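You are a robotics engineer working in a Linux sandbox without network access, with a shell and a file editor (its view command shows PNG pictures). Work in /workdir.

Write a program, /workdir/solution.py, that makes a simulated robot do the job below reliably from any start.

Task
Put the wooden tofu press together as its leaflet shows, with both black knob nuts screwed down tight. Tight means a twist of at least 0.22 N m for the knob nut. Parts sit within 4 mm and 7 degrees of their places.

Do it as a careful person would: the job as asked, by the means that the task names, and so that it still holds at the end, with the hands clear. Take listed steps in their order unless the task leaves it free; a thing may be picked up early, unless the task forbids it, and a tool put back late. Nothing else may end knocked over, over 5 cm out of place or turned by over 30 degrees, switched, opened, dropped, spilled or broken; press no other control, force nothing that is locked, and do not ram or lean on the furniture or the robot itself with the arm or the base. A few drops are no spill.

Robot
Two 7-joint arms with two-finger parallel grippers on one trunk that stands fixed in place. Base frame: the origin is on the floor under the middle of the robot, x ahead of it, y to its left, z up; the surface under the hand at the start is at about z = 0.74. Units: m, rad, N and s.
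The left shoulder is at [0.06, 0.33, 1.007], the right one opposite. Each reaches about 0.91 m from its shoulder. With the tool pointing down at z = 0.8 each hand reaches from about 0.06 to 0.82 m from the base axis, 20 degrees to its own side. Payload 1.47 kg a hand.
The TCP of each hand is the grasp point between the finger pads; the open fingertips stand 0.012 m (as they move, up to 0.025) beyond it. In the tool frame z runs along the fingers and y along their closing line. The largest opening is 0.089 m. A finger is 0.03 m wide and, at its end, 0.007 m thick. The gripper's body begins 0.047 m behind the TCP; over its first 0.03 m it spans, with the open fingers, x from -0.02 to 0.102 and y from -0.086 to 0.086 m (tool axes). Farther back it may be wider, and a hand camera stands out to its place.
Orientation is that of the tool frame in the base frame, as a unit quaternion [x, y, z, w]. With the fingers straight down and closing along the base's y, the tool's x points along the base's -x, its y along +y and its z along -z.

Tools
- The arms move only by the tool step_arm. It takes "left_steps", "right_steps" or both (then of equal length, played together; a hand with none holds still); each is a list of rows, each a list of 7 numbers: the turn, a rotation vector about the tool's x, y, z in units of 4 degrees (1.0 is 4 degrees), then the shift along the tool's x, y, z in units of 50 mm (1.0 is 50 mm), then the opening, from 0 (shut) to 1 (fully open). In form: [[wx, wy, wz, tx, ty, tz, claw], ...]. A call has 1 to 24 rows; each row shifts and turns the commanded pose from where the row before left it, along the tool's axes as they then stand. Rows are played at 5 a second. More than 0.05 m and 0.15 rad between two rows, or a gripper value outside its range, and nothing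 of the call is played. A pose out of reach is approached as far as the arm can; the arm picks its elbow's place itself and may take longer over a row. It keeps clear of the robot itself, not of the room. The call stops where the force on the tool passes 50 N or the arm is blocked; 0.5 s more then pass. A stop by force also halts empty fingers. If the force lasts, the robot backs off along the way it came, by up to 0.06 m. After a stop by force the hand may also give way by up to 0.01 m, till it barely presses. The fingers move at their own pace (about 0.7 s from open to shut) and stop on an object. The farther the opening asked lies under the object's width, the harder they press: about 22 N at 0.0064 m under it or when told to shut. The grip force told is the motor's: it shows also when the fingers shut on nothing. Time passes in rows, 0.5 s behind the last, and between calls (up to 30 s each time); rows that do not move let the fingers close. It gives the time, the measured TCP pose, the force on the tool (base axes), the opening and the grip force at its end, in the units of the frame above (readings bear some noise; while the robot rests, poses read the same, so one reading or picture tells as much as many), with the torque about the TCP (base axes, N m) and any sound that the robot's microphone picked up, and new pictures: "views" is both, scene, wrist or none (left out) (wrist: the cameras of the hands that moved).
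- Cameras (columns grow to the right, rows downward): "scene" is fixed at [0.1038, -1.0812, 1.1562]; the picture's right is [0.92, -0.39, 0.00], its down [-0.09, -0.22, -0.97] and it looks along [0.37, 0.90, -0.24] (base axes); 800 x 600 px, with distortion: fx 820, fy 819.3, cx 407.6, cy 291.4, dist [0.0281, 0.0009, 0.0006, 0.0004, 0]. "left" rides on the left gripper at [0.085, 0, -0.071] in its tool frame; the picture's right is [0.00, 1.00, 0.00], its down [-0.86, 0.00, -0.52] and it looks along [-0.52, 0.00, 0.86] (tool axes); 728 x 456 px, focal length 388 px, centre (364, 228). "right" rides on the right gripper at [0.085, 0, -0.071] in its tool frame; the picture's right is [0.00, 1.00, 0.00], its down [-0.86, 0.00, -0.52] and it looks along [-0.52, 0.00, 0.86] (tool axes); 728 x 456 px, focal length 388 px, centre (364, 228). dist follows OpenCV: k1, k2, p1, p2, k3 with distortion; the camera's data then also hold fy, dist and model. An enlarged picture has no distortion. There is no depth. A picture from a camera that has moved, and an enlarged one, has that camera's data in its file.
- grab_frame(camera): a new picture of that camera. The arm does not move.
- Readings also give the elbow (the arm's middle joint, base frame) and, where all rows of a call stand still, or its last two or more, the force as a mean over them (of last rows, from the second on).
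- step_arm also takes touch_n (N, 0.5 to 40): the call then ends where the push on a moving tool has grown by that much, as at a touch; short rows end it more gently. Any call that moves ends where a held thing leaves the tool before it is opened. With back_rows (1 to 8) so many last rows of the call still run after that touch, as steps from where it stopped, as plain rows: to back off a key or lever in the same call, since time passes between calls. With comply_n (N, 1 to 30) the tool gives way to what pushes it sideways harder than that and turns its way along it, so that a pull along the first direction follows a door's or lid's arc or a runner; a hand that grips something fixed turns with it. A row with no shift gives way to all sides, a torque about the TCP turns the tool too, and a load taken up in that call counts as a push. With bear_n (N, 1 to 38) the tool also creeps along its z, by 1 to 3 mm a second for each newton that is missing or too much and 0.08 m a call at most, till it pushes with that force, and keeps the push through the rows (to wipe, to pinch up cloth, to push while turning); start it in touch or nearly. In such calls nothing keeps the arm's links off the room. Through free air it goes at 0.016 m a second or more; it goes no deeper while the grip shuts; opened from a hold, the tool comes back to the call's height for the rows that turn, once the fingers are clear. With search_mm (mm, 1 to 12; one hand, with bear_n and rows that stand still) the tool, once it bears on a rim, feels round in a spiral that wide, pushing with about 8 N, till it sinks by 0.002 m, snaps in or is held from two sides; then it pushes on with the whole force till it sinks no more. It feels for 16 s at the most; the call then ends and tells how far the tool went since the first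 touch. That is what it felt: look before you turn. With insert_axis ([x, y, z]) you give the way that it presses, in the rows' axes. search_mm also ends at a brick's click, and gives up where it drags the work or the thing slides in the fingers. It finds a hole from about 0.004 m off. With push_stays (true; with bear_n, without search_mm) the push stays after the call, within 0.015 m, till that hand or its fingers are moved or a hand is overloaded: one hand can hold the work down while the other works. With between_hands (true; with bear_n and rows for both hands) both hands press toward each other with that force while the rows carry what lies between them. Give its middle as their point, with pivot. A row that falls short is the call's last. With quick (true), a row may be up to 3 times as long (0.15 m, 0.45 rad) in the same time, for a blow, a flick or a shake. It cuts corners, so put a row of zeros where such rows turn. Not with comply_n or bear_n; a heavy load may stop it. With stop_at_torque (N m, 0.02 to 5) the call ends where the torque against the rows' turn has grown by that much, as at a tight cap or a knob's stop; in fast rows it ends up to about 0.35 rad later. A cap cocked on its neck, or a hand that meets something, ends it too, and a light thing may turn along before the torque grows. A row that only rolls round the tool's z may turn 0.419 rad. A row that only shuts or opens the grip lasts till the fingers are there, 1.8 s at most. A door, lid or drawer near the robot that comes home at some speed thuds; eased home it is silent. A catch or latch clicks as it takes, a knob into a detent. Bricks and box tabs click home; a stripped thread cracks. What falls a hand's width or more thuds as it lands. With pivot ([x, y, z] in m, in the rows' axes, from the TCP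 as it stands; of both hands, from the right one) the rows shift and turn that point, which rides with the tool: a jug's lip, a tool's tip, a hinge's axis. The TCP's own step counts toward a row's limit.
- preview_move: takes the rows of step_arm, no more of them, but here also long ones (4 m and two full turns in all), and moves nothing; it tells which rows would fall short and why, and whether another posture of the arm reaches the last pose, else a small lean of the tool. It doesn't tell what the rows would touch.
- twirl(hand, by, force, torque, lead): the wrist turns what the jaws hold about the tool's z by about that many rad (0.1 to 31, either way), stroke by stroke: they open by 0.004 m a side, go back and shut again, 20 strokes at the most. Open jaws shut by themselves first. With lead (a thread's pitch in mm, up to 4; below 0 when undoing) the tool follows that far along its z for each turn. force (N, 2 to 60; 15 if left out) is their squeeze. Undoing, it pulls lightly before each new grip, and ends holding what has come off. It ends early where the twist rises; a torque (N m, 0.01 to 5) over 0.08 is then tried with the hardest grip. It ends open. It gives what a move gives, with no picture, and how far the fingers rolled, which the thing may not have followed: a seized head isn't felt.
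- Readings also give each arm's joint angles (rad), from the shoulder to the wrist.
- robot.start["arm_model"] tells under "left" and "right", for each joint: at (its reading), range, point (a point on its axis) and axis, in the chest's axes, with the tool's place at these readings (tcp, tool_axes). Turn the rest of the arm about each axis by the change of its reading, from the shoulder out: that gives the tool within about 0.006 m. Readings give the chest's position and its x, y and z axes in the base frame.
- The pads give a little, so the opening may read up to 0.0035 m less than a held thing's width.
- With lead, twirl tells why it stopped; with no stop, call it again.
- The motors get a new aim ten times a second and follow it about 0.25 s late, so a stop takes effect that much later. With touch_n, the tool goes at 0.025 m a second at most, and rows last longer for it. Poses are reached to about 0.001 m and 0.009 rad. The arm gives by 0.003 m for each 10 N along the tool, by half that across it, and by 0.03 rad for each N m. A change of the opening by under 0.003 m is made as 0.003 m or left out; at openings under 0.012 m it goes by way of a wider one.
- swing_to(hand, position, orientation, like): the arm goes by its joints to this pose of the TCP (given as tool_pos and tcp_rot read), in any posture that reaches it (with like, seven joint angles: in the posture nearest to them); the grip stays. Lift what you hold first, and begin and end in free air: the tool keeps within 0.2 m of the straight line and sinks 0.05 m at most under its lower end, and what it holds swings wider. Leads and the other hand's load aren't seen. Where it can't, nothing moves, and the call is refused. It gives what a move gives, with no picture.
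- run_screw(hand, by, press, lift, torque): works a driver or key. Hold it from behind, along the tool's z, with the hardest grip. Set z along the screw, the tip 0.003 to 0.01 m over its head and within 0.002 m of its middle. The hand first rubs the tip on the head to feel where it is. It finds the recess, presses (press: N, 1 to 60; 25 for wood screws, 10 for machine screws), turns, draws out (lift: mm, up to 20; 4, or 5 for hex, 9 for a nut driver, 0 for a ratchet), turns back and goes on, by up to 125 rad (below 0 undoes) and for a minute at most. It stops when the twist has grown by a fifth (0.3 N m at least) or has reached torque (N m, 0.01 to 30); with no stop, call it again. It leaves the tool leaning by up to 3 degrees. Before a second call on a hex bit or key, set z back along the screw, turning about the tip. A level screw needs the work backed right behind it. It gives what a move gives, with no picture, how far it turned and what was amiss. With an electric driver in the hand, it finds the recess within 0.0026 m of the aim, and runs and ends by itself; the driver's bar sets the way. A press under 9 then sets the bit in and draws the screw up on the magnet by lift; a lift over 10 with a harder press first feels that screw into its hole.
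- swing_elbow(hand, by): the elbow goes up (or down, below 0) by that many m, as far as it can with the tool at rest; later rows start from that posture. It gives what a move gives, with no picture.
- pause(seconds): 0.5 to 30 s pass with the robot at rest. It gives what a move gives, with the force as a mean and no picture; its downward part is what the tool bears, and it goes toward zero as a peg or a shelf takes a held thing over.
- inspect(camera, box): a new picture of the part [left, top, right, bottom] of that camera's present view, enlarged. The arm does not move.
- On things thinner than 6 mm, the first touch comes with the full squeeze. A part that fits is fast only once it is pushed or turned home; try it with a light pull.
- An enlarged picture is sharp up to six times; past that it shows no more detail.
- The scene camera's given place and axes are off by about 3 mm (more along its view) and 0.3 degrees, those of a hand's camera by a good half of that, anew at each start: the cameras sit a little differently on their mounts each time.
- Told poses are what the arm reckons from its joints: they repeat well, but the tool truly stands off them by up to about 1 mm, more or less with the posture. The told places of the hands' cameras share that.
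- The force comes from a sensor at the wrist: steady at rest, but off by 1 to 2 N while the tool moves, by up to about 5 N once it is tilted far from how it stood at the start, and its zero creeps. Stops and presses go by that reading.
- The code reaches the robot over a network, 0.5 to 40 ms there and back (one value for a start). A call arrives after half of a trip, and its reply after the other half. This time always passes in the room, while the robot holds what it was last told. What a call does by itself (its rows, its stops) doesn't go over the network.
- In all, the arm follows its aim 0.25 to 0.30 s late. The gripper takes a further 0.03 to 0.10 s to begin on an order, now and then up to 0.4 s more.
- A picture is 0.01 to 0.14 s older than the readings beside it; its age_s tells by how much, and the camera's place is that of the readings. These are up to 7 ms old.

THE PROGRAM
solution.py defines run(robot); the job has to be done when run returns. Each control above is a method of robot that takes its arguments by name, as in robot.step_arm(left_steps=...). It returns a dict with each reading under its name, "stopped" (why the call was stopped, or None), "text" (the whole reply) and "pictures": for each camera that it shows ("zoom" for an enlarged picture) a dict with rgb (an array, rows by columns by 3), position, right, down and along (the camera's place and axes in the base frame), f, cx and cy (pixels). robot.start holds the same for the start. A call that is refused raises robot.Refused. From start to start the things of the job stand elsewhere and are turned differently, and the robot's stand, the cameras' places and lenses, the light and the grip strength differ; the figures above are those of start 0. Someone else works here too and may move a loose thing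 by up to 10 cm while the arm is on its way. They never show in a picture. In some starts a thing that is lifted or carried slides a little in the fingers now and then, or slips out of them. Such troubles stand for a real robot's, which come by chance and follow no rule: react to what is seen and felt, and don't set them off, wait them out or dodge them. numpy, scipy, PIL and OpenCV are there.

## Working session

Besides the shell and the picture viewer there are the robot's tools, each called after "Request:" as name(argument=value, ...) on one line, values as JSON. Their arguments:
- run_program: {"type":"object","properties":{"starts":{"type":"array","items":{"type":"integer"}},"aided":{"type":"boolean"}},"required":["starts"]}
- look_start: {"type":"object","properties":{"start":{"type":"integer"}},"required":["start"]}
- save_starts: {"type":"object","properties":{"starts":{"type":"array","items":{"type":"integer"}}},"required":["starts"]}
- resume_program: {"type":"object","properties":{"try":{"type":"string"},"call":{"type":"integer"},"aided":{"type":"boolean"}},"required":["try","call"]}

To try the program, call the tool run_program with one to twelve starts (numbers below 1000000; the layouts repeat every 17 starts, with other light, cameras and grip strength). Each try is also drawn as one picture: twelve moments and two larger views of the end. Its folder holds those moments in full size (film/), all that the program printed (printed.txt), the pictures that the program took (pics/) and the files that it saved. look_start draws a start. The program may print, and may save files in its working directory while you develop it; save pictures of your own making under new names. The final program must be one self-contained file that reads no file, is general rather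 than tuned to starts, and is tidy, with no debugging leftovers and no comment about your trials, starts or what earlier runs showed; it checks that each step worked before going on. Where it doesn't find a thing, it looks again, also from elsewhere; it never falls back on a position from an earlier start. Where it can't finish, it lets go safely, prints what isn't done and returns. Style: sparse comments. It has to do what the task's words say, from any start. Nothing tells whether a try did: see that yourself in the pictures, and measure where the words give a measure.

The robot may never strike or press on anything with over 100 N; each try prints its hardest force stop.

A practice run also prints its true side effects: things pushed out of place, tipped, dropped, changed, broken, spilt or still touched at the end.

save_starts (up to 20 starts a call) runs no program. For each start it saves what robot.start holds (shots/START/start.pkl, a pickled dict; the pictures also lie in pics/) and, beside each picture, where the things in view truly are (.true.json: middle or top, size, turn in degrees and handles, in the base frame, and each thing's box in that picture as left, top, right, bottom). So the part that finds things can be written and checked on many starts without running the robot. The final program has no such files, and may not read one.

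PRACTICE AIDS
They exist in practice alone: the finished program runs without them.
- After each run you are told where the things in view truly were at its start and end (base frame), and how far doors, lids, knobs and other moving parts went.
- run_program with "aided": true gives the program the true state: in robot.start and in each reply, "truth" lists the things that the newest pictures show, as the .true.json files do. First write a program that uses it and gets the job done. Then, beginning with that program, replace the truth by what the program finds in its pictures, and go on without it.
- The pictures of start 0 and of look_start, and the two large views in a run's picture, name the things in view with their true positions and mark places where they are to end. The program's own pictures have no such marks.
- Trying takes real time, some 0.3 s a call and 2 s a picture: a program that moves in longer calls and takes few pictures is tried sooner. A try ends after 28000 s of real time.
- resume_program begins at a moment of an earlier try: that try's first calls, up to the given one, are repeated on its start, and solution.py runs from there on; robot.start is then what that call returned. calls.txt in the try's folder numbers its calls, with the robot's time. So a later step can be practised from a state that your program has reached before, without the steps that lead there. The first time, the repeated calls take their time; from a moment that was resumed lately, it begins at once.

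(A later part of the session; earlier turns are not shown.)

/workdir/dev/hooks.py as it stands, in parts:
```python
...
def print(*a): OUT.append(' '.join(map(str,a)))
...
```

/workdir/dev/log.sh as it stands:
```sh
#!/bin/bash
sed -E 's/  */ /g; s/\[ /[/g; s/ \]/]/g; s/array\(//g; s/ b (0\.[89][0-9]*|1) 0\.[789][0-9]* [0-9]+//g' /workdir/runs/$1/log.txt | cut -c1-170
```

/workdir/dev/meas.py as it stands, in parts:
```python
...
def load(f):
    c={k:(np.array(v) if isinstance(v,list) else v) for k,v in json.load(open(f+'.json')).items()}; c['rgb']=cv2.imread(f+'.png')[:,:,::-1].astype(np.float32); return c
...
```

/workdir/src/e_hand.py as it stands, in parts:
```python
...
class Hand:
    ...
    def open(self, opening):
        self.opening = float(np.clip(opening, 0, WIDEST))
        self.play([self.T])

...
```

```bash
cd /workdir; cat src/e_hand.py; cat src/f_plan.py
```

```text
# ---------------------------------------------------------------- the arms

WIDEST, LIFT, GUARD = 0.0887, 32 * MM, 10
WRIST_BACK, WRIST_OFFSET, REACH, ROLL, STEEPEST = 0.2468, 0.076, 0.642, 2.7, 56 * DEG


class Hand:
    def __init__(self, robot, side):
        self.robot, self.side, start = robot, side, robot.start
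        model = start['arm_model'][side]
        self.shoulder = np.array(start['chest position']) + np.array(model['point'][0]) @ np.array(start['chest axes'])
        self.outward = np.sign(model['point'][0][1])
        self.spin = np.sign(np.dot(model['axis'][6], model['tool_axes'][2]))
        self.camera_fix, self.bias, self.table_tint = np.eye(4), np.zeros(3), np.zeros(3)
        self.opening, self.load, self.grip, self.parked = WIDEST, None, None, True
        self.read(start)

    def read(self, reply):
        told = {key[len(self.side) + 1:]: value for key, value in reply.items() if key.startswith(self.side)}
        self.T = pose(told['tool_pos'] + self.bias, Rotation.from_quat(told['tcp_rot']).as_matrix())
        self.gap, self.joints = told['finger_gap'], told['joint angles']
        self.force, self.torque = np.array(told.get('mean force', told['force'])), np.array(told['ft_torque'])

    def wrist(self, T):
        """For tool poses: the wrist as seen from the shoulder, the way that it offsets the tool, and the roll."""
        ahead, camera = T[..., :3, 2], T[..., :3, 0]
        back = T[..., :3, 3] - WRIST_BACK * ahead - self.shoulder
        out = unit(back * (1, 1, 0))
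        out = unit(out - dot(out, ahead)[..., None] * ahead)
        return back - WRIST_OFFSET * out, out, np.arctan2(dot(np.cross(out, camera), ahead), dot(out, camera))

    def strain(self, T):
        """How awkward tool poses are for this arm; infinite where it can't take them."""
        wrist, _, roll = self.wrist(T)
        reach, tilt = norm(wrist, axis=-1), np.arccos(np.clip(-T[..., 2, 2], -1, 1))
        cost = (np.square(tilt / (30 * DEG)) + np.square(np.maximum(reach - 0.6, 0) / 0.028)
                + np.square(np.maximum(np.abs(roll) - 2, 0) / 0.5) + np.square(np.maximum(0.3 - reach, 0) / 0.05))
        across = np.maximum(-self.outward * T[..., 1, 3] - 0.1, 0)
        able = (reach < REACH) & (np.abs(roll) < ROLL) & (tilt < STEEPEST)
        return np.where(able, cost + np.square(across / 0.15), np.inf)

    def within_reach(self, T):
        wrist = self.wrist(T)[0]
        over = norm(wrist[:2]) - np.sqrt(max(REACH ** 2 - wrist[2] ** 2, 0.01))
        return shifted(T, -max(over, 0) * unit(wrist * (1, 1, 0)))

    def crossing(self, goal, height, inward):
        """Level way from above the tool to above goal; the last joint never turns past its end."""
        joint = self.spin * self.joints[6]
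        roll = joint + wrap(self.wrist(self.T)[2] - joint)
        spin = self.wrist(goal)[2] - roll
        shift, tip = goal[:3, 3] - self.T[:3, 3], goal[:3, 2] - self.T[:3, 2]
        n = int(max((norm(shift[:2]) + 2 * inward) / 0.015, (abs(spin) + norm(tip)) / 0.08)) + 2
        way = []
        for s in np.linspace(0, 1, n):
            T = np.eye(4)
            T[:3, 3] = (self.T[:3, 3] + s * shift) * (1, 1, 0) + height * Z - inward * min(1, 4 * s, 4 - 4 * s) * X
            T[:3, 2] = unit(self.T[:3, 2] + s * tip)
            T[:3, 0] = turn(T[:3, 2] * (roll + s * spin)) @ self.wrist(T)[1]
            T[:3, 1] = np.cross(T[:3, 2], T[:3, 0])
            way.append(self.within_reach(T))
        return way

    def skin(self, opening=None):
        """Points on the hand and its load, in the tool's axes, while the fingers go to that opening."""
        gaps = [round(gap, 2) for gap in (self.gap, opening or self.gap)]
        skin = hand_shape(min(gaps), max(gaps)).skin[::2]
        return np.vstack([skin, apply(inv(self.grip.T), self.load.kind.shape.skin[::2])]) if self.load else skin

    def unload(self):
        thing, self.load = self.load, None
        thing.T = self.T @ inv(self.grip.T)
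        return thing

    def play(self, poses, **options):
        """Leads the tool through the poses. Gives why it stopped, or None."""
        steps = [inv(A) @ B for A, B in zip([self.T, *poses], poses)]
        rows = [[*map(float, np.r_[turn_vector(S[:3, :3]) / (4 * DEG), S[:3, 3] / 0.05, self.opening / WIDEST])]
                for S in steps]
        for k in range(0, len(rows), 24):
            reply = self.robot.step_arm(**{self.side + '_steps': rows[k:k + 24]}, **options)
            self.read(reply)
            if self.load and self.gap < self.grip.width - 5 * MM:
                thing = self.unload()
                thing.lost = True
                raise Lost(f'the {thing.kind.name} slipped out of the fingers')
            if reply['stopped']:
                return reply['stopped']
        return None

    def follow(self, way, slack=1, **options):
        poses = [self.T]
        for T, after in zip(way, way[1:] + [None]):
            if after is None or np.greater(apart(poses[-1], after), (0.032, 0.11)).any():
                poses += between(poses[-1], T, 0.04, 0.13)
        stopped = self.play(poses[1:], **options)
        if np.greater(apart(self.T, way[-1]), (slack * 5 * MM, slack * 2 * DEG)).any():
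            raise Trouble(f'the {self.side} arm did not get through ({stopped})')

    def go(self, T):
        self.follow([T], touch_n=GUARD)

    def feel(self, by, force=5, step=2 * MM):
        """Shifts the tool slowly until it touches something. Gives whether it did."""
        return self.play(between(self.T, shifted(self.T, by), step), touch_n=force) is not None

    def open(self, opening):
        self.opening = float(np.clip(opening, 0, WIDEST))
        self.play([self.T])

    def close_on(self, width):
        """Squeezes as hard as the fingers can. Gives whether they hold something that wide."""
        self.open(width - 14 * MM)
        return -4 * MM < self.gap - width < 2.5 * MM

    def rise(self, by):
        self.play(between(self.T, self.within_reach(shifted(self.T, by * Z)), 8 * MM))

    def release(self):
        self.unload()
        self.open(self.grip.gap)
        self.rise(LIFT)

    def straighten(self):
        """Brings the elbow back into the upright plane through shoulder and wrist, with the tool at rest."""
        if abs(self.joints[2]) > 0.4:
            with suppress(self.robot.Refused):
                self.read(self.robot.swing_elbow(hand=self.side, by=0.3))
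        q = self.joints
        if abs(q[2]) > 0.4 and (abs(q[1]) * q[2] ** 2 < 0.1 or self.T[2, 3] > 1.03):
            wrist = self.wrist(self.T)[0]
            pitch = np.interp(norm(wrist), (0.35, 0.64), (-0.3, 0.6))
            with suppress(self.robot.Refused):
                self.read(self.robot.swing_to(
                    hand=self.side, position=(self.T[:3, 3] - self.bias).tolist(),
                    orientation=Rotation.from_matrix(self.T[:3, :3]).as_quat().tolist(),
                    like=[float(angle) for angle in (np.arctan2(wrist[1], wrist[0]), pitch, 0, q[3], 0, *q[5:])]))

    def rest(self, seconds=0.5):
        self.read(self.robot.pause(seconds=seconds))

    def look(self):
        self.rest()
        view = View(self.robot.grab_frame(camera=self.side)['pictures'][self.side], self)
        self.bias = self.bias + view.tool[:3, 3] - self.T[:3, 3]
        self.T = view.tool
        return view

    def close_ups(self, view):
        """Enlarged pictures of the strip between the fingers, where the view shows the load."""
        held = view.tool @ inv(self.grip.T)
        rows = view.project(apply(held, visible_edges(view, self.load.kind.shape, held, ())[0]))[0][:, 1]
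        tops = np.arange(max(rows.min(initial=HEIGHT) - 30, 0), rows.max(initial=0) + 10, HEIGHT // 3)
        boxes = [[WIDTH // 3, top, 2 * WIDTH // 3, top + HEIGHT // 3] for top in
                 sorted({int(min(top, HEIGHT - HEIGHT // 3)) for top in tops})]
        return [self.zoom(box) for box in boxes]

    def zoom(self, box):
        return View(self.robot.inspect(camera=self.side, box=[int(n) for n in box])['pictures']['zoom'], self)

    def zoom_on(self, points):
        """An enlarged picture that holds the points."""
        local = apply(inv(self.T @ MOUNT), points)
        pixels = SIZE / 2 + FOCUS * local[:, :2] / local[:, 2:]
        half = SIZE / 2 * np.clip(((np.ptp(pixels, axis=0) + 24) / SIZE).max(), 1 / 6, 1)
        middle = np.clip((pixels.min(0) + pixels.max(0)) / 2, half, SIZE - half)
        return self.zoom(np.r_[middle - half, middle + half])

    def watching(self, point):
        """A pose well off to this hand's side from which its camera sees the point."""
        eye = np.array([0.3, 0.63 * self.outward, 1.12])
        along = unit(point - eye)
        right = unit(np.cross(Z, along))
        return pose(eye, np.stack([right, np.cross(along, right), along], 1)) @ inv(MOUNT)

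    def facing(self, point, distance, tilt=0.0, roll=0.0):
        """The tool's pose that has the point a little above the middle of the picture, clear of the fingers."""
        out = point - self.shoulder
        R = turn(Z * np.arctan2(out[1], out[0])) @ turn(-Y * tilt) @ np.diag([1.0, -1, -1]) @ turn(Z * roll)
        return pose(point - R @ apply(MOUNT, distance * unit(np.array([0, -0.15, 1]))), R)


# ---------------------------------------------------------------- planning grips and ways

MAP = Grid(0.1, 1.1, -0.75, 0.8)
MARGINS = ((2, 2), (4, 3), (8, 4), (14, 5))  # mm sideways and downward
MARGIN_COSTS = np.array([np.inf, 5, 1.6, 0.5, 0])
CLUTTER_HEIGHT, HOVER, PLAY = 34 * MM, 10 * MM, 6 * MM
SIXTH = np.pi / 3
Grip = namedtuple('Grip', 'T width gap cost')
Plan = namedtuple('Plan', 'cost hand grip start lean way goal')


class Heights:
    """How high things stand on each place of the table, grown by each of the margins."""

    def __init__(self, shapes, clutter):
        self.top = np.full(MAP.size, TABLE, np.float32)
        for corners in sorted((apply(T, c) for shape, T in shapes for c in shape.corners), key=lambda c: c[:, 2].max()):
            MAP.fill(self.top, corners, corners[:, 2].max())
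        self.grown = np.stack([cv2.dilate(self.top, cv2.getStructuringElement(cv2.MORPH_ELLIPSE, (wide + 1,) * 2))
                               + high * MM for wide, high in MARGINS], -1)
        self.clutter = TABLE + CLUTTER_HEIGHT * clutter

    def cost(self, points):
        """How tight the room is round the points; infinite where they would hit something."""
        cells = MAP.cells(points)
        clear = (points[..., 2, None] > self.grown[cells]).all(-2).sum(-1)
        return MARGIN_COSTS[clear] + 4 * (points[..., 2] < self.clutter[cells]).any(-1)

    def air_under(self, points):
        """How far the points are from resting on something."""
        cells = MAP.cells(points)
        under = np.maximum(self.grown[(*cells, 1)] - MARGINS[1][1] * MM, self.clutter[cells])
        return max((points[:, 2] - under).min(), TABLE - points[:, 2].min())

    def lack(self, points, margin):
        """How far the points would have to rise to be clear."""
        cells = MAP.cells(points)
        return (np.maximum(self.grown[(*cells, margin)], self.clutter[cells] * (margin == -1)) - points[:, 2]).max()


@lru_cache(None)
def grips(kind):
    """Ways to take a part: the tool's pose in the part's axes, and how poor a hold that is."""
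    pad = np.array(list(itertools.product(np.arange(-14, 15, 2), [0], np.arange(-33, 0, 2)))) * MM
    ends = kind.middle + kind.half * np.array(list(itertools.product((-1, 1), repeat=3)))
    found = []
    for pinch, sign, entry, way in itertools.product(kind.pinches, (-1, 1), (X, Y, Z), (-1, 1)):
        if entry @ pinch or (sign < 0 and kind.folds > 1 and not pinch[2]):
            continue
        width, side = round(2 * kind.half @ pinch, 4), np.abs(np.cross(pinch, entry))
        face = kind.half * (1 - pinch) + pinch
        if kind.folds > 2:
            face[:2] = np.where(pinch[:2], 1, (2.5 if kind.round else 4.5) * MM)
        deepest, room = 2 * kind.half @ entry, face @ side
        depths = [d * MM for d in (7, 10, 13, 18, 24, 32) if d * MM < deepest + 2 * MM]
        shifts = [s * MM for s in (0, 6, -6, 14, -14, 22, -22, 32, -32, 46, -46, 60, -60) if abs(s) * MM < room + 4 * MM]
        sinks = [(tilt, depth, depth) for tilt in np.arange(-55, 56, 5) * DEG for depth in depths]
        if deepest < 20 * MM:  # only a corner of the pads finds room on a thin part
            sinks += [(tilt, deepest - spare - 15 * MM * abs(np.sin(tilt)), deepest - spare)
                      for tilt in np.arange(-55, 56, 5) * DEG for spare in (2.3 * MM, 4.3 * MM) if abs(tilt) > 0.1]
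        for (tilt, depth, bite), shift in itertools.product(sinks, shifts):
            ahead = way * entry * np.cos(tilt) + side * np.sin(tilt)
            R = np.stack([np.cross(sign * pinch, ahead), sign * pinch, ahead], 1)
            tip = way * entry * (depth - deepest / 2) + side * shift
            touched = (np.abs(tip + pad @ R.T) <= face).all(1)
            if touched.sum() < 8:
                continue
            patch = pad[touched]
            centre = patch.mean(0)
            T = pose(kind.middle + tip - finger_tip(width) * ahead, R)
            unseen = max(((ends - T[:3, 3]) @ R[:, 0]).max() - 0.078, 0)
            cost = (np.square(6 * MM / norm(patch - centre, axis=1).mean()) + np.square(centre[0] / (7 * MM))
                    + np.square((tip + R @ centre) @ side / (55 * MM)) + np.square(9 * MM / bite)
                    + min(unseen / (3 * MM), 6))
            found.append(Grip(T, width, min(width + 2 * PLAY, WIDEST), cost))
    return found


def leaned(T, lean):
    """The tool's pose leaned sideways about its fingertips."""
    return swung(T, apply(T, 0.02 * Z), unit(np.cross(T[:3, 1], Z)) * lean)


def way_up(T):
    """The steepest direction along the pads."""
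    return unit(Z - T[..., 2, 1, None] * T[..., :3, 1])


def way_in(kind, grip, T, heights):
    """A direction from which the open hand gets to pose T without meeting the part, or None."""
    shape, skin = hand_shape(grip.width, grip.gap), apply(inv(grip.T), kind.shape.skin)
    for way in (way_up(T), -T[:3, 2]):
        backs = np.outer(np.arange(0, 2 * LIFT, 5 * MM), way)
        if not any(shape.holds(skin - back @ T[:3, :3], 1.5 * MM) for back in backs):
            if heights.cost(apply(T, shape.skin) + backs[::2, None]).max() < np.inf:
                return way
    return None


def best_plan(kind, T, goals, rise, heights, hands, avoided, bound=np.inf):
    """The best grip that takes a part from pose T to one of the goals, coming down on that from so high."""
    if not goals:
        return None
    choices = grips(kind)
    G, own = np.array([g.T for g in choices]), np.array([g.cost for g in choices])
    starts = np.array([T @ twin for twin in kind.twins])
    goals, best = np.array(goals), Plan(bound, *[None] * 6)

    def strains(hand, poses, up):
        high = poses.copy()
        high[..., :3, 3] += up
        cost = np.maximum(hand.strain(poses), hand.strain(high)) + np.square(poses[..., 2, 1] / 0.4)
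        for other, failed in avoided:
            near = norm(poses[..., :3, 3] - failed[:3, 3], axis=-1) < 0.04
            cost += 3 * ((other is hand) & near & ((poses[..., :3, :3] * failed[:3, :3]).sum((-1, -2)) > 2.85))
        return cost

    def cheapest(costs, poses, skin, most):
        found, left = (most, None), np.flatnonzero(costs < most)
        for least, k in sorted(zip(costs[left] + heights.cost(spread(poses[left], skin[::23])), left)):
            if least >= found[0]:
                break
            found = min(found, (costs[k] + heights.cost(apply(poses[k], skin)), k), key=first)
        return found

    usable = np.flatnonzero(((starts[:, 2, :3] @ G[:, :3, 2].T).min(0) < -np.cos(STEEPEST))
                            & ((goals[:, 2, :3] @ G[:, :3, 2].T).min(0) < -np.cos(STEEPEST)))
    if not len(usable):
        return None
    taking, leaving = starts @ G[usable, None], goals @ G[usable, None]
    for hand in hands:
        leave = strains(hand, leaving, rise * Z)
        for lean, extra in ((0, 0), (4, 3), (-4, 3), (7, 5), (-7, 5)):
            tilt = Rotation.from_rotvec(unit(np.cross(taking[..., :3, 1], Z)).reshape(-1, 3) * lean * DEG)
            tilt = tilt.as_matrix().reshape(taking.shape[:2] + (3, 3))
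            poses = taking.copy()
            poses[..., :3, :3] = tilt @ taking[..., :3, :3]
            poses[..., :3, 3] += 0.02 * (taking[..., :3, 2] - poses[..., :3, 2])
            take = strains(hand, poses, LIFT * way_up(poses)) + extra
            least = own[usable] + take.min(1) + leave.min(1)
            for i in np.argsort(least):
                if least[i] >= best.cost:
                    break
                grip = choices[usable[i]]
                shape = hand_shape(grip.width, grip.gap)
                there, a = cheapest(take[i], poses[i], shape.skin, best.cost - grip.cost - leave[i].min())
                if a is None:
                    continue
                here, b = cheapest(leave[i], leaving[i], shape.skin, best.cost - grip.cost - there)
                way = None if b is None else way_in(kind, grip, poses[i, a], heights)
                if way is not None:
                    best = Plan(grip.cost + there + here, hand, grip, starts[a], lean * DEG, way, goals[b])
    return best if best.hand else None


def best_strokes(T, heights, hands):
    """Hand and grip for turning the nut at T, and the angles about its rod between which that hand can go."""
    angles, best = np.arange(24) * 15, (np.inf, None)
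    for grip in grips(NUT):
        tip = apply(grip.T, finger_tip(grip.width) * Z)
        if grip.T[1, 1] < 0.9 or grip.T[2, 2] > -np.cos(41 * DEG) or abs(tip[0]) > MM or grip.cost > best[0]:
            continue
        poses = np.array([T @ about(Z, angle) @ grip.T for angle in angles])
        room = [heights.cost(apply(P, hand_shape(grip.width, grip.gap).skin)) for P in poses]
        for hand, sixths in itertools.product(hands, (1, 2, 3, 4)):
            costs = hand.strain(poses) + room
            worst = np.max([np.roll(costs, -k) for k in range(4 * sixths + 1)], 0) + grip.cost + 4 / sixths
            if worst.min() < best[0]:
                low = yaw_of(T) + angles[worst.argmin()] * DEG
                best = (worst.min(), (hand, grip, low, low + sixths * SIXTH))
    if best[1] is None:
        raise Trouble('neither hand can turn the knob nut')
    return best[1]


def best_way(hand, goal, opening, heights):
    """Up, across and down to goal, as low as leaves room for the hand and its load."""
    skin = hand.skin(opening)
    low, best = max(hand.T[2, 3], goal[2, 3]), (np.inf, None)
    for inward in (0, 0.07, 0.15):
        height = low
        while height + inward / 2 < min(best[0], 1.25):
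            across = hand.crossing(goal, height, inward)
            lack = max(heights.lack(apply(T, skin), -1) for T in across) + 12 * MM
            if lack > MM:
                height += max(min(lack, 0.04), 5 * MM)
                continue
            up, down = ([hand.within_reach(shifted(T, z * Z)) for z in np.arange(0.01, height - T[2, 3], 0.01)]
                        for T in (hand.T, goal))
            if all(heights.lack(apply(T, skin), 0) < 0 for T in down[2:]):
                close = any(heights.lack(apply(T, skin), 0) > 0 for T in up[2:])
                way = [up + across[:1], across[1:], down[::-1] + [goal]]
                best = min(best, (height + inward / 2 + 0.1 * close, way), key=first)
            break
    if best[1] is None:
        raise Trouble(f'no free way for the {hand.side} hand')
    return best[1]
```

```bash
cd /workdir; dev/log.sh 044_start7 | head -150; cat dev/hooks.py
```

```text
 refined v12 end board 0.93 [-0.22 2.03 2.94] h 0.75 h 0.9
@83
PLAN drain board [511.54 336.06 749.] 0 left cost 3.7 tilt 0 lean 0 tip [22. 0. 11.]
 refined v13 drain board 0.97 [0.48 0.25 0.22] gap 0.0511 F28.1 b 0.65 0.6 324 side 0.59 [5.6 -3.4 -0.1]
 v14 0.76 0.77 0.77 0.78 [-0.7 -0.1 -1.1 0.1] m 23
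 v15 0.80 0.81 0.80 0.81 [-0.7 -0.1 -1.2 0.1] b 0.75 0.73 186 m 2.2 b 0.77 0.75 165 m 2.7 m 7.9 mouth 0.2 down -1.4
 IN drai0 v18 0.96 n356 [0.3 0.1 -1.6] [0.1 0.1 0.2]
@121
PLAN side board [725.01 304.52 779.] 1 left cost 0.7 tilt 10 lean 0 tip [14. 0. 38.]
 refined v19 side board 0.98 [3.11 0.62 -0.44] gap 0.0121 F28.2 b 0.68 0.69 366 side 0.82 [-1.3 -3.6 -1.]
 v20 0.87 0.87 0.86 0.87 [-0.1 0.1 -0.1 0.1] m 13
 v21 0.89 0.88 0.88 0.89 [0. 0.1 -0.2 0.1] m 1 mouth 5.9 down 0.9
 IN side1 v22 0.98 n132 [0.1 0.2 0.2] [0.3 -0.2 0.1]
@153
PLAN side board [773.74 308.38 779.] aside left cost 2.5 tilt 5 lean 0 tip [14. 0. 30.]
 refined v23 side board 0.98 [1.37 1.23 -0.9]
 elbow left 1.082 288.4 gap 0.0121 F27.5
 v24 0.93 0.94 0.93 0.94 [-0.2 -0. -0.7 0.2] s -0.64
@177
PLAN side board [568. 340. 771.] 0 right cost 10.4 tilt 40 lean 0 tip [14. 0. 49.]
 refined v25 side board 0.98 [2.5 -1.94 0.03]
 elbow right 1.05 344.8 gap 0.0121 F27.5 side 0.83 [-0.7 1.9 2.2]
 v26 0.87 0.86 0.83 0.87 [0.6 -1. -1.1 0.] m 11
 v27 0.88 0.88 0.85 0.88 [0.7 -0.9 -1.1 0.] m 0.67 mouth 6.3 down 0.0
 IN side0 v28 0.98 n257 [-1.4 -1.2 3.2] [-0.3 -0. 0.8]
@214
PLAN end board [680.17 252.97 774.] 0 left cost 5.3 tilt 30 lean 0 tip [0. 0. 42.]
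 refined v29 end board 0.95 [0.84 1.44 -0.52] gap 0.0101 F28.3 side 0.78 [-0.2 -2.5 -1.]
 v30 0.85 0.84 0.84 0.85 [0.8 -0.2 -1. -0.3] m 14
 v31 0.83 0.82 0.81 0.83 [0.8 -0.2 -1. -0.5] m 0.55 mouth 48.2 down 14.8
 IN end 0 v32 0.95 n159 [-0.3 1. 2.6] [-0.2 0.2 -0.2]
@252
PLAN end board [674.26 355.26 774.] 1 left cost 4.1 tilt 25 lean 0 tip [0. 0. 13.]
 refined v33 end board 0.95 [0.45 -0.28 -0.34] gap 0.0101 F27.7 side 0.78 [2.4 -2.7 -2.]
 v34 0.86 0.86 0.71 0.86 [0.4 -0.1 0.1 0.] m 12
 v35 0.86 0.87 0.75 0.87 [0.5 -0. 0.2 -0.3] m 0.78 mouth 49.3 down 14.9
 IN end 1 v36 0.95 n215 [-0.3 0. -2.] [-1.2 -0.5 -0.1]
@285
PLAN lid [524.29 -171.03 765.] 0 left cost 1.5 tilt 5 lean 0 tip [0. 0. 16.]
 FAIL left [575. -92. 924.] goal [523. -170. 924.] [94. 5.] [3.06 -1.24 -1.56 1.33 -1.39 1.54 0.81] reach 0.607 ['left hand out of reach, approached as far as the arm can
Trouble: the left arm did not get through (None)
 FAIL left [577. -89. 937.] goal [576. -90. 1051.] [114. 1.] [3.06 -1.22 -1.55 1.32 -1.38 1.55 0.81] reach 0.613 ['left hand out of reach, approached as far as the arm ca
Trouble: the left arm did not get through (None)
 FAIL left [577. -89. 943.] goal [577. -89. 1051.] [108. 0.] [3.06 -1.16 -1.61 1.31 -1.3 1.51 0.8] reach 0.611 ['left hand out of reach, approached as far as the arm can:
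Trouble: the left arm did not get through (None)
 FAIL left [578. -87. 949.] goal [577. -89. 1051.] [102. 0.] [3.06 -1.15 -1.61 1.31 -1.3 1.52 0.79] reach 0.611 ['left hand out of reach, approached as far as the arm can
Trouble: the left arm did not get through (None)
 FAIL left [579. -86. 956.] goal [578. -87. 1051.] [95. 0.] [3.06 -1.14 -1.6 1.29 -1.29 1.53 0.79] reach 0.61 ['left hand out of reach, approached as far as the arm can: 
Trouble: the left arm did not get through (None)
 FAIL left [579. -86. 961.] goal [579. -86. 1051.] [90. 0.] [3.07 -1.14 -1.6 1.28 -1.28 1.54 0.79] reach 0.61 ['left hand out of reach, approached as far as the arm can: 
Trouble: the left arm did not get through (None)
 FAIL left [579. -84. 965.] goal [579. -86. 1051.] [85. 1.] [3.06 -1.11 -1.61 1.29 -1.26 1.52 0.78] reach 0.61 ['left hand out of reach, approached as far as the arm can:
Trouble: the left arm did not get through (None)
 FAIL left [580. -84. 970.] goal [579. -84. 1051.] [80. 0.] [3.06 -1.11 -1.61 1.28 -1.25 1.52 0.78] reach 0.607 ['left hand out of reach, approached as far as the arm can
Trouble: the left arm did not get through (None)
 FAIL left [581. -82. 976.] goal [580. -84. 1051.] [75. 1.] [3.06 -1.1 -1.61 1.27 -1.24 1.53 0.78] reach 0.608 ['left hand out of reach, approached as far as the arm can:
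Trouble: the left arm did not get through (None)
 FAIL left [582. -82. 981.] goal [581. -82. 1051.] [70. 0.] [3.06 -1.1 -1.6 1.25 -1.24 1.54 0.77] reach 0.608 ['left hand out of reach, approached as far as the arm can: 
Trouble: the left arm did not get through (None)
 FAIL left [582. -80. 986.] goal [582. -82. 1051.] [65. 0.] [3.06 -1.09 -1.6 1.26 -1.24 1.54 0.78] reach 0.608 ['left hand out of reach, approached as far as the arm can:
Trouble: the left arm did not get through (None)
 FAIL left [582. -79. 990.] goal [582. -80. 1051.] [61. 0.] [3.06 -1.09 -1.6 1.25 -1.23 1.55 0.77] reach 0.606 ['left hand out of reach, approached as far as the arm can:
Trouble: the left arm did not get through (None)
 FAIL left [582. -79. 994.] goal [582. -79. 1051.] [57. 0.] [3.06 -1.08 -1.6 1.24 -1.23 1.56 0.77] reach 0.606 ['left hand out of reach, approached as far as the arm can:
Trouble: the left arm did not get through (None)
 FAIL left [582. -78. 998.] goal [582. -79. 1051.] [53. 0.] [3.06 -1.08 -1.59 1.24 -1.22 1.56 0.76] reach 0.606 ['left hand out of reach, approached as far as the arm can
Trouble: the left arm did not get through (None)
 FAIL left [583. -77. 1002.] goal [582. -78. 1114.] [112. 1.] [3.06 -1.05 -1.61 1.24 -1.2 1.54 0.77] reach 0.636 ['left hand out of reach, approached as far as the arm ca
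 FAIL left [583. -77. 1006.] goal [583. -77. 1114.] [108. 0.] [3.06 -1.05 -1.61 1.23 -1.2 1.55 0.76] reach 0.634 ['left hand out of reach, approached as far as the arm ca
Not done: 1 lid to put in, 1 pressing block to put in, 2 sleeve to put in, 1 cross bar to put in, 2 knob nut to put in, 2 knob nut to tighten


# dev hooks
import sys, pickle, traceback
np.set_printoptions(precision=2,suppress=True,linewidth=200)
LOG=[]; VIEWS=[]; NOW=[0]
def six_of(T): return np.r_[T[:3,3]*1e3,turn_vector(T[:3,:3])/DEG]
_look=Hand.look
def look(self):
    v=_look(self); v.n=len(VIEWS); VIEWS.append(dict(side=self.side,rgb=v.rgb,f=v.f,centre=v.centre,tool=v.tool,gap=self.gap,fix=self.camera_fix,tint=self.table_tint,things=[(t.kind.name,t.T,t.seat) for t in JOB.scene.things],load=self.load and (self.load.kind.name,self.grip.T))); return v
Hand.look=look
_read=Hand.read; ELBOW=[9]
def read(self,r):
    _read(self,r); self.text=r.get('text',''); self.F=r[self.side+'_finger_force']; e=r[self.side+'_elbow'][2]
    if e<ELBOW[0]-.02: ELBOW[0]=e; print('   elbow',self.side,e,r['time_s']) if e<1.1 else 0
Hand.read=read
_play=Hand.play
def play(self,poses,**o):
    r=_play(self,poses,**o)
    if r and 'as much as was asked' not in r and 'stop_at_torque' not in o: print('   STOP',self.side,r[:200],self.joints)
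    return r
Hand.play=play
_fol=Hand.follow
def follow(self,way,*a,**o):
    try: _fol(self,way,*a,**o)
    except Lost: raise
    except Trouble as t:
        print('   FAIL',self.side,six_of(self.T)[:3].round(),'goal',six_of(way[-1])[:3].round(),np.round(np.array(apart(self.T,way[-1]))*(1e3,57)),np.round(self.joints,2),'reach',round(norm(self.wrist(way[-1])[0]),3),[l for l in self.text.splitlines() if 'row' in l]); raise
Hand.follow=follow
_ref=Scene.refined
def refined(self,thing,views,T):
    r=_ref(self,thing,views,T)
    if len(views)==1: print(f'   refined v{views[0].n}',thing.kind.name,round(r[0],2),six_of(inv(T)@r[1])[[0,1,5]])
    return r
Scene.refined=refined
def truth_of(job): return ''
def note(self,what,*a):
    if what=='held':
        h,fs,g,H=a; up=np.sign((h.T@H)[2,2]); print(f'   v{len(VIEWS)-1}',' '.join(f'{f.score:.2f}' for f in fs[:3]+[g]),(six_of(inv(H)@g.T)[[0,1,2,4]]*(1,1,up,1)).round(1))
    elif what=='located': print(f'   located v{len(VIEWS)-1}',a[0].name,f'{a[1]:.2f}',a[2] is not None and ((apply(a[2],a[0].middle)*1e3).round(),a[2][2,:3].round(2)))
    elif what in('base','miss','holders','stood'): OUT[-1]+=f' {what[0]} '+' '.join(f'{x:.2g}' if x<9 else f'{x:.0f}' for x in a)
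    elif what=='plan':
        thing,k,p=a
        if p: self.nominal=p.grip.T
        print('PLAN',thing.kind.name,thing.middle*1e3,k,p and f"{p.hand.side} cost {p.cost:.1f} tilt {np.arccos(min(1,-(p.start@p.grip.T)[2,2]))/DEG:.0f} lean {p.lean/DEG:.0f} tip {apply(p.grip.T,finger_tip(p.grip.width)*Z)*1e3}")
    elif what=='side': OUT[-1]+=f' side {a[0].score:.2f} {six_of(inv(a[1])@a[0].T)[:3].round(1)}'
    elif what=='gripped':
        OUT[-1]+=f' gap {a[0].gap} F{a[0].F}'
    elif what in('mouth','down'): OUT[-1]+=f' {what} {a[0]:.1f}'+'!'*(len(a)>1 and bool(a[1]))
    elif what=='seated':
        t,f,P=a; off=inv(P)@f.T; ok=f.score>.7 and apart(P,f.T)[1]<.04
        if not ok or t.kind not in (SIDE,END) or not hasattr(t,'told'): t.told=1; print(f'   IN {t.kind.name[:4]}{t.seat} v{len(VIEWS)-1} {f.score:.2f} n{f.seen}',((apply(off,t.kind.middle)-t.kind.middle)*1e3).round(1),(turn_vector(off[:3,:3])/DEG).round(1))
    elif what=='nut': print(f'   nut v{len(VIEWS)-1} {a[0].score:.2f}',six_of(inv(a[1])@a[0].T)[[0,1,2,5]].round(1),f'z{a[0].T[2,3]*1e3-740:.1f} t{a[2]/2/np.pi:.1f}')
    elif what=='stroke': OUT[-1]+=f' | {a[0]:.2f} {"slip" if a[1] else ""} '+' '.join(f'{t*100:.0f}' for t in a[2].log[0])+f' g{a[2].log[1]*1e3:.1f}'
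    else: print('  ',what,*[np.round(x,3 if what in('nut','creep','stroke','closed','open') else 1).tolist() if isinstance(x,(float,np.ndarray)) else x for x in a])
Job.note=note; Scene.note=note
_init=Job.__init__
def init(self,robot):
    global JOB
    JOB=self; _init(self,robot)
Job.__init__=init
_run=run
_print=print; OUT=['']
def print(*a): OUT.append(' '.join(map(str,a)))
class Counter:
    def __init__(s,robot): s.r=robot; s.n=RESUME[1] if RESUME else 0
    def __getattr__(s,k):
        a=getattr(s.r,k)
        if not callable(a) or isinstance(a,type): return a
        def f(**kw):
            s.n+=1; r=a(**kw)
            if k=='grab_frame': TRUTH[0]=r.get('truth')
            return r
        return f
RESUME=None; SNAPS={}
def snap(job):
    sc=job.scene; n=job.hands[0].robot.n
    if any(h.load for h in job.hands): return
    SNAPS[n]=dict(things=[(t.kind.name,t.T,t.seat,t.tight) for t in sc.things],leaflet=[T for _,T in sc.leaflet],holders=[([k.shape for k in HOLDERS].index(sh),T) for sh,T in sc.holders],area=np.packbits(sc.area),bare=np.packbits(sc.bare),clutter=np.packbits(sc.clutter),hands=[{k:getattr(h,k) for k in ('camera_fix','bias','table_tint','opening','parked')} for h in job.hands])
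    print(f'@{n}')
def snapped(f):
    def g(self,*a):
        snap(self); return f(self,*a)
    return g
Job.install=snapped(Job.install); Job.tighten=snapped(Job.tighten)
_survey=Job.survey
def survey(self):
    if not RESUME: return _survey(self)
    s=pickle.load(open(f'/workdir/runs/{RESUME[0]}/snaps.pkl','rb'))[RESUME[1]]; sc=self.scene
    kinds={k.name:k for k in (BASE,)+STEPS}
    for name,T,seat,tight in s['things']:
        t=Thing(kinds[name],T); t.seat=seat; t.tight=tight; sc.things.append(t)
    sc.base=sc.of(BASE)[0]; sc.leaflet=[(LEAFLET_BULK,T) for T in s['leaflet']]; sc.holders=[(HOLDERS[k].shape,T) for k,T in s['holders']]; self.surveyed=True; sc.bare=np.unpackbits(s.get('bare',s['area']))[:MAP.size[0]*MAP.size[1]].reshape(MAP.size); sc.area=np.unpackbits(s['area'])[:MAP.size[0]*MAP.size[1]].reshape(MAP.size); sc.clutter=np.unpackbits(s['clutter'])[:MAP.size[0]*MAP.size[1]].reshape(MAP.size)
    for h,d in zip(self.hands,s['hands']): h.__dict__.update(d); h.rest()
Job.survey=survey
DROPS={}; CUR=[None]; TIP=[0]
_play2=Hand.play
def play2(self,poses,**o):
    if self.load and CUR[0] is not None:
        for k,(A,B) in enumerate(zip([self.T,*poses],poses)):
            CUR[0]-=norm(A[:3,3]-B[:3,3])
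            if CUR[0]<0:
                CUR[0]=None; _play2(self,poses[:k+1],**o); TIP[0] and _play2(self,between(self.T,shifted(swung(self.T,self.T[:3,3],(self.T@inv(self.grip.T))[:3,0]*TIP[0]*DEG),.02*Z))); t=self.unload(); t.lost=True; self.open(self.grip.gap)
                raise Lost(f'INJECTED {t.kind.name} at {(t.middle*1e3).round()}')
    return _play2(self,poses,**o)
Hand.play=play2
_take=Job.take
def take(self,thing,plan):
    d=DROPS.get(thing.kind.name); CUR[0]=d.pop(0) if d and not thing.found and not hasattr(thing,'tried') else None; thing.tried=1
    CUR[0],TIP[0]=CUR[0] if isinstance(CUR[0],tuple) else (CUR[0],0)
    return _take(self,thing,plan)
Job.take=take
def run(robot):
    try: _run(Counter(robot))
    except Exception: print('Trace',traceback.format_exc().splitlines()[-1][:100]); sys.exc_info()[0] is Trouble or print(traceback.format_exc()[-500:])
    open('log.txt','w').write('\n'.join(OUT)+'\n'); _print('\n'.join(l.split(' b 0')[0][:90] for l in OUT if l.startswith(('Troub','Trace','Not','The')))[-600:])
    pickle.dump(SNAPS,open('snaps.pkl','wb'))
    pickle.dump(HELD,open('held.pkl','wb'))
    for v in VIEWS: v['rgb']=cv2.imencode('.png',v['rgb'])[1]
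    pickle.dump(VIEWS,open('views.pkl','wb'))
HELD=[]; TRUTH=[None]
_hp=Job.held_pose
def held_pose(self,hand,views):
    if not HELD or HELD[-1]['n']!=len(VIEWS)-2 or len(views)<3 or views[-1].hand is not hand or HELD[-1]['kind']!=hand.load.kind.name:
        shapes={id(k.shape):k.name for k in KINDS_ALL}
        HELD.append(dict(n=len(VIEWS)-1,kind=hand.load.kind.name,grip=hand.grip.T,width=hand.grip.width,T=hand.T,gap=hand.gap,truth=TRUTH[0],views=[dict(rgb=cv2.imencode('.png',v.rgb)[1],f=v.f,centre=v.centre,tool=v.tool,fix=v.hand.camera_fix,gap=hand.gap,own=v.hand is hand,members=v.hand is not hand and [(shapes.get(id(s)),T) for s,T in v.fingers.members]) for v in views]))
    return _hp(self,hand,views)
Job.held_pose=held_pose
KINDS_ALL=(BASE,)+STEPS
```

```bash
cd /workdir; ls runs/044_start7; sed -n 270,296p runs/044_start7/calls.txt | cut -c1-220; python3 -c "
import pickle,numpy as np
s=pickle.load(open('shots/7/start.pkl','rb'))
m=s['arm_model']['left']
for k,v in m.items(): print(k,np.round(v,3).tolist())
"; dev/log.sh 044_start16 | sed -n 1,200p | grep -v '^ refined' 
```

```text
calls.txt
film
film.png
held.pkl
log.txt
pics
printed.txt
snaps.pkl
solution.py
views.pkl
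270 481.2 s grab_frame
271 481.3 s inspect
272 481.3 s inspect
273 481.5 s inspect
274 481.8 s inspect
275 483.2 s step_arm
276 484.3 s pause
277 484.3 s grab_frame
278 485.4 s step_arm
279 486.5 s step_arm
280 489.2 s step_arm
281 492.2 s step_arm
282 493.1 s step_arm
283 494.7 s step_arm
284 495.7 s pause
285 495.7 s grab_frame
286 497.8 s step_arm
287 499.2 s swing_elbow
288 501.7 s step_arm
289 502.6 s step_arm
290 503.6 s step_arm
291 504.3 s step_arm
292 505.3 s step_arm
293 506.0 s step_arm
294 506.8 s step_arm
295 507.6 s step_arm
296 508.3 s step_arm
at [-0.618, 0.142, -0.058, 1.807, 0.009, 1.193, 2.462]
range [[-3.054, 3.054], [-2.025, 2.059], [-3.054, 3.054], [-0.052, 3.159], [-3.054, 3.054], [-1.658, 3.107], [-3.054, 3.054]]
point [[0.06, 0.33, 0.0], [0.06, 0.33, 0.0], [0.094, 0.354, 0.29], [0.134, 0.386, 0.283], [0.405, 0.604, 0.228], [0.405, 0.604, 0.228], [0.464, 0.652, 0.131]]
axis [[0.0, 0.0, -1.0], [-0.58, 0.815, 0.0], [-0.115, -0.082, -0.99], [-0.625, 0.78, 0.008], [-0.723, -0.583, 0.369], [-0.628, 0.778, -0.0], [0.0, 0.0, 1.0]]
 h 0.82 h 0.78
@76
PLAN drain board [605.59 279.45 749.] 0 left cost 4.1 tilt 0 lean 0 tip [22. 0. 11.]
 elbow left 1.0789 181.3 b 0.74 0.64 334 side 0.70 [-2.7 1.9 -0.2]
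 v13 0.75 0.88 0.87 0.88 [0.3 -0.1 -2.9 -2.6] m 25
 v14 0.77 0.88 0.88 0.88 [0.4 -0.1 -3. -2.6] b 0.79 0.77 175 m 3.9 m 7 m 2.4 mouth 0.4 down -0.8
 IN drai0 v17 0.96 n356 [-0.3 -0.1 -1.2] [-0.1 0.2 -0.4]
@113
PLAN side board [750.71 303.74 779.] 1 left cost 1.3 tilt 10 lean 0 tip [14. 0. 38.]
 v19 0.93 0.93 0.92 0.93 [-0.7 0.1 -0.2 0.5] m 14
 v20 0.93 0.92 0.93 0.93 [-0.7 0.1 -0.2 0.5] m 0.47 mouth 5.7 down 1.1
 IN side1 v21 0.98 n134 [0.2 0.5 1.] [0.2 -0.1 -0.2]
@145
PLAN side board [798.1 301.02 779.] aside left cost 6.8 tilt 0 lean -7 tip [-14. 0. 30.]
 v23 0.95 0.94 0.88 0.95 [-2.1 -0.1 -6.5 3.6] s -0.79
@166
PLAN side board [582. 262. 771.] 0 right cost 4.1 tilt 25 lean 0 tip [6. 0. 44.]
 v25 0.88 0.89 0.86 0.89 [0.1 -1.4 -1. 0.] m 11
 v26 0.89 0.90 0.85 0.90 [0.1 -1.4 -1. 0.] m 0.41 mouth 6.7 down 0.0
 IN side0 v27 0.99 n248 [0.5 -1.2 1.3] [-0.3 -0. 0.8]
@202
PLAN end board [700.9 254.9 774.] 0 left cost 5.3 tilt 30 lean 0 tip [0. 0. 42.]
 v29 0.85 0.84 0.77 0.85 [0.1 -0.2 -0.5 0.] m 16
 v30 0.82 0.82 0.73 0.82 [0.1 -0.1 -0.5 0.1] m 0.8 mouth 49.5 down 14.9
 IN end 0 v31 0.94 n164 [-0.3 0.1 1.3] [-1.1 0.1 -0.4]
@238
PLAN end board [704.98 353.52 774.] 1 left cost 5.3 tilt 30 lean 0 tip [0. 0. 10.]
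 v33 0.86 0.87 0.80 0.87 [0.4 -0. -0.4 0.1] m 11
 v34 0.86 0.85 0.80 0.86 [0.4 -0. -0.4 -0.] m 0.4 mouth 47.5 down 14.6
 IN end 1 v35 0.95 n160 [-0.3 0.2 -1.8] [-0.4 0.1 0.2]
@269
PLAN lid [547.65 -186.93 765.] 0 left cost 1.7 tilt 10 lean 0 tip [0. 0. 16.]
 v37 0.83 0.83 0.62 0.83 [-0.1 0.2 0.6 0.2] m 12
 v38 0.82 0.82 0.75 0.82 [-0.1 0.2 0.5 0.2] m 1.1 mouth 35.5 down 1.2
 IN lid0 v39 0.80 n161 [-0.1 -0.6 -0.9] [-1.4 -0.8 0.2]
@300
PLAN pressing block [480.25 122.19 753.] 0 left cost 2.1 tilt 10 lean 0 tip [0. 0. 18.]
 v41 0.89 0.90 0.90 0.90 [-0.1 -0. -1. 0.2] b 0.79 0.92 325 m 12
 v42 0.90 0.89 0.89 0.90 [-0.1 -0. -1. 0.2] m 0.66 mouth 9.9 down -1.3 b 0.75 0.91 325
 IN pres0 v43 0.82 n145 [-0.3 -0.3 0.4] [0.1 -0.1 0.]
@330
PLAN sleeve [663.8 -201.95 790.5] 0 right cost 2.6 tilt 5 lean 0 tip [0. 0. 24.]
 v45 0.67 0.67 0.66 0.72 [2.2 0. 0.9 -0.8] b 0.77 0.8 195 m 11
 v46 0.71 0.71 0.70 0.73 [0.4 0. -1.1 -0.1] b 0.77 0.87 185 m 0.76 mouth 115.4 down 0.5
 IN slee0 v47 0.87 n153 [-0.5 0.6 -0.2] [-0. 0. 0.]
 IN end 1 v47 0.00 n0 [0. 0. -0.] [-0. 0. -0.]
@368
PLAN sleeve [696.85 -147.12 790.5] 1 left cost 4.6 tilt 25 lean 0 tip [-6. 0. 57.]
 v49 0.79 0.79 0.75 0.80 [0.1 -0. -0.9 -0.2] b 0.65 0.87 229 m 12
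 v50 0.80 0.81 0.82 0.82 [0.1 -0. -1. -0.2] b 0.66 0.9 203 m 0.76 mouth 117.7 down 0.5 b 0.79 0.78 178
 IN slee1 v51 0.87 n96 [0.2 -0.2 1.2] [-0. -0.1 0.]
@407
PLAN cross bar [553.26 39.74 749.] 0 right cost 3.4 tilt 10 lean 0 tip [-46. 0. 8.]
 v53 0.79 0.80 0.56 0.80 [-0.6 -0.2 1.2 -0.] m 14
 v54 0.81 0.80 0.63 0.81 [-0.7 -0.2 1.1 -0.1] m 1.5 mouth 35.0 down 1.2
 IN cros0 v55 0.93 n227 [0.5 -0.1 -0.3] [0.5 0.1 -0.3]
@445
PLAN knob nut [568.61 -295.98 752.] 0 right cost 3.7 tilt 0 lean 0 tip [0. 0. 5.]
 v57 0.78 0.75 0.42 0.79 [-0.1 -0.4 0.6 0.6] m 13
 v58 0.81 0.81 0.41 0.81 [-0.1 -0.2 0.7 0.6] m 0.81 mouth 10.4 down 0.1
 IN knob0 v59 0.87 n206 [-0.2 1.4 0.9] [0.1 0. -0.1]
 IN end 1 v59 0.00 n0 [0. -0. -0.] [-0. 0. -0.]
@474
PLAN knob nut [807.73 -193.36 752.] 1 right cost 9.0 tilt 35 lean 0 tip [-7.6 0. 12.]
 v61 0.64 0.86 0.48 0.86 [2.4 -0.1 0.6 1.7] m 14
 v62 0.69 0.88 0.47 0.88 [2.4 -0.1 0.6 1.7] m 1.2 mouth 9.3 down 1.3
 IN knob1 v63 0.91 n203 [0.2 -0.3 1.1] [1.2 -0.1 -0.1]
 IN end 0 v63 0.00 n0 [-0. -0. -0.] [-0. -0. 0.] b 0.64 0.53 353
 IN side0 v65 0.93 n87 [-2.3 -8.7 4.] [14.9 0.4 -0.6] b 0.78 0.87 522
Not done: 2 knob nut to tightenTraceback (most recent call last):
  File "<string>", line 5, in <module>
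    for k,v in m.items(): print(k,np.round(v,3).tolist())
                                  ~~~~~~~~^^^^^
    return _wrapfunc(a, 'round', decimals=decimals, out=out)
    return _wrapit(obj, method, *args, **kwds)
    result = getattr(arr, method)(*args, **kwds)
numpy._core._exceptions._UFuncOutputCastingError: Cannot cast ufunc 'multiply' output from dtype('float64') to dtype('bool') with casting rule 'same_kind'
```

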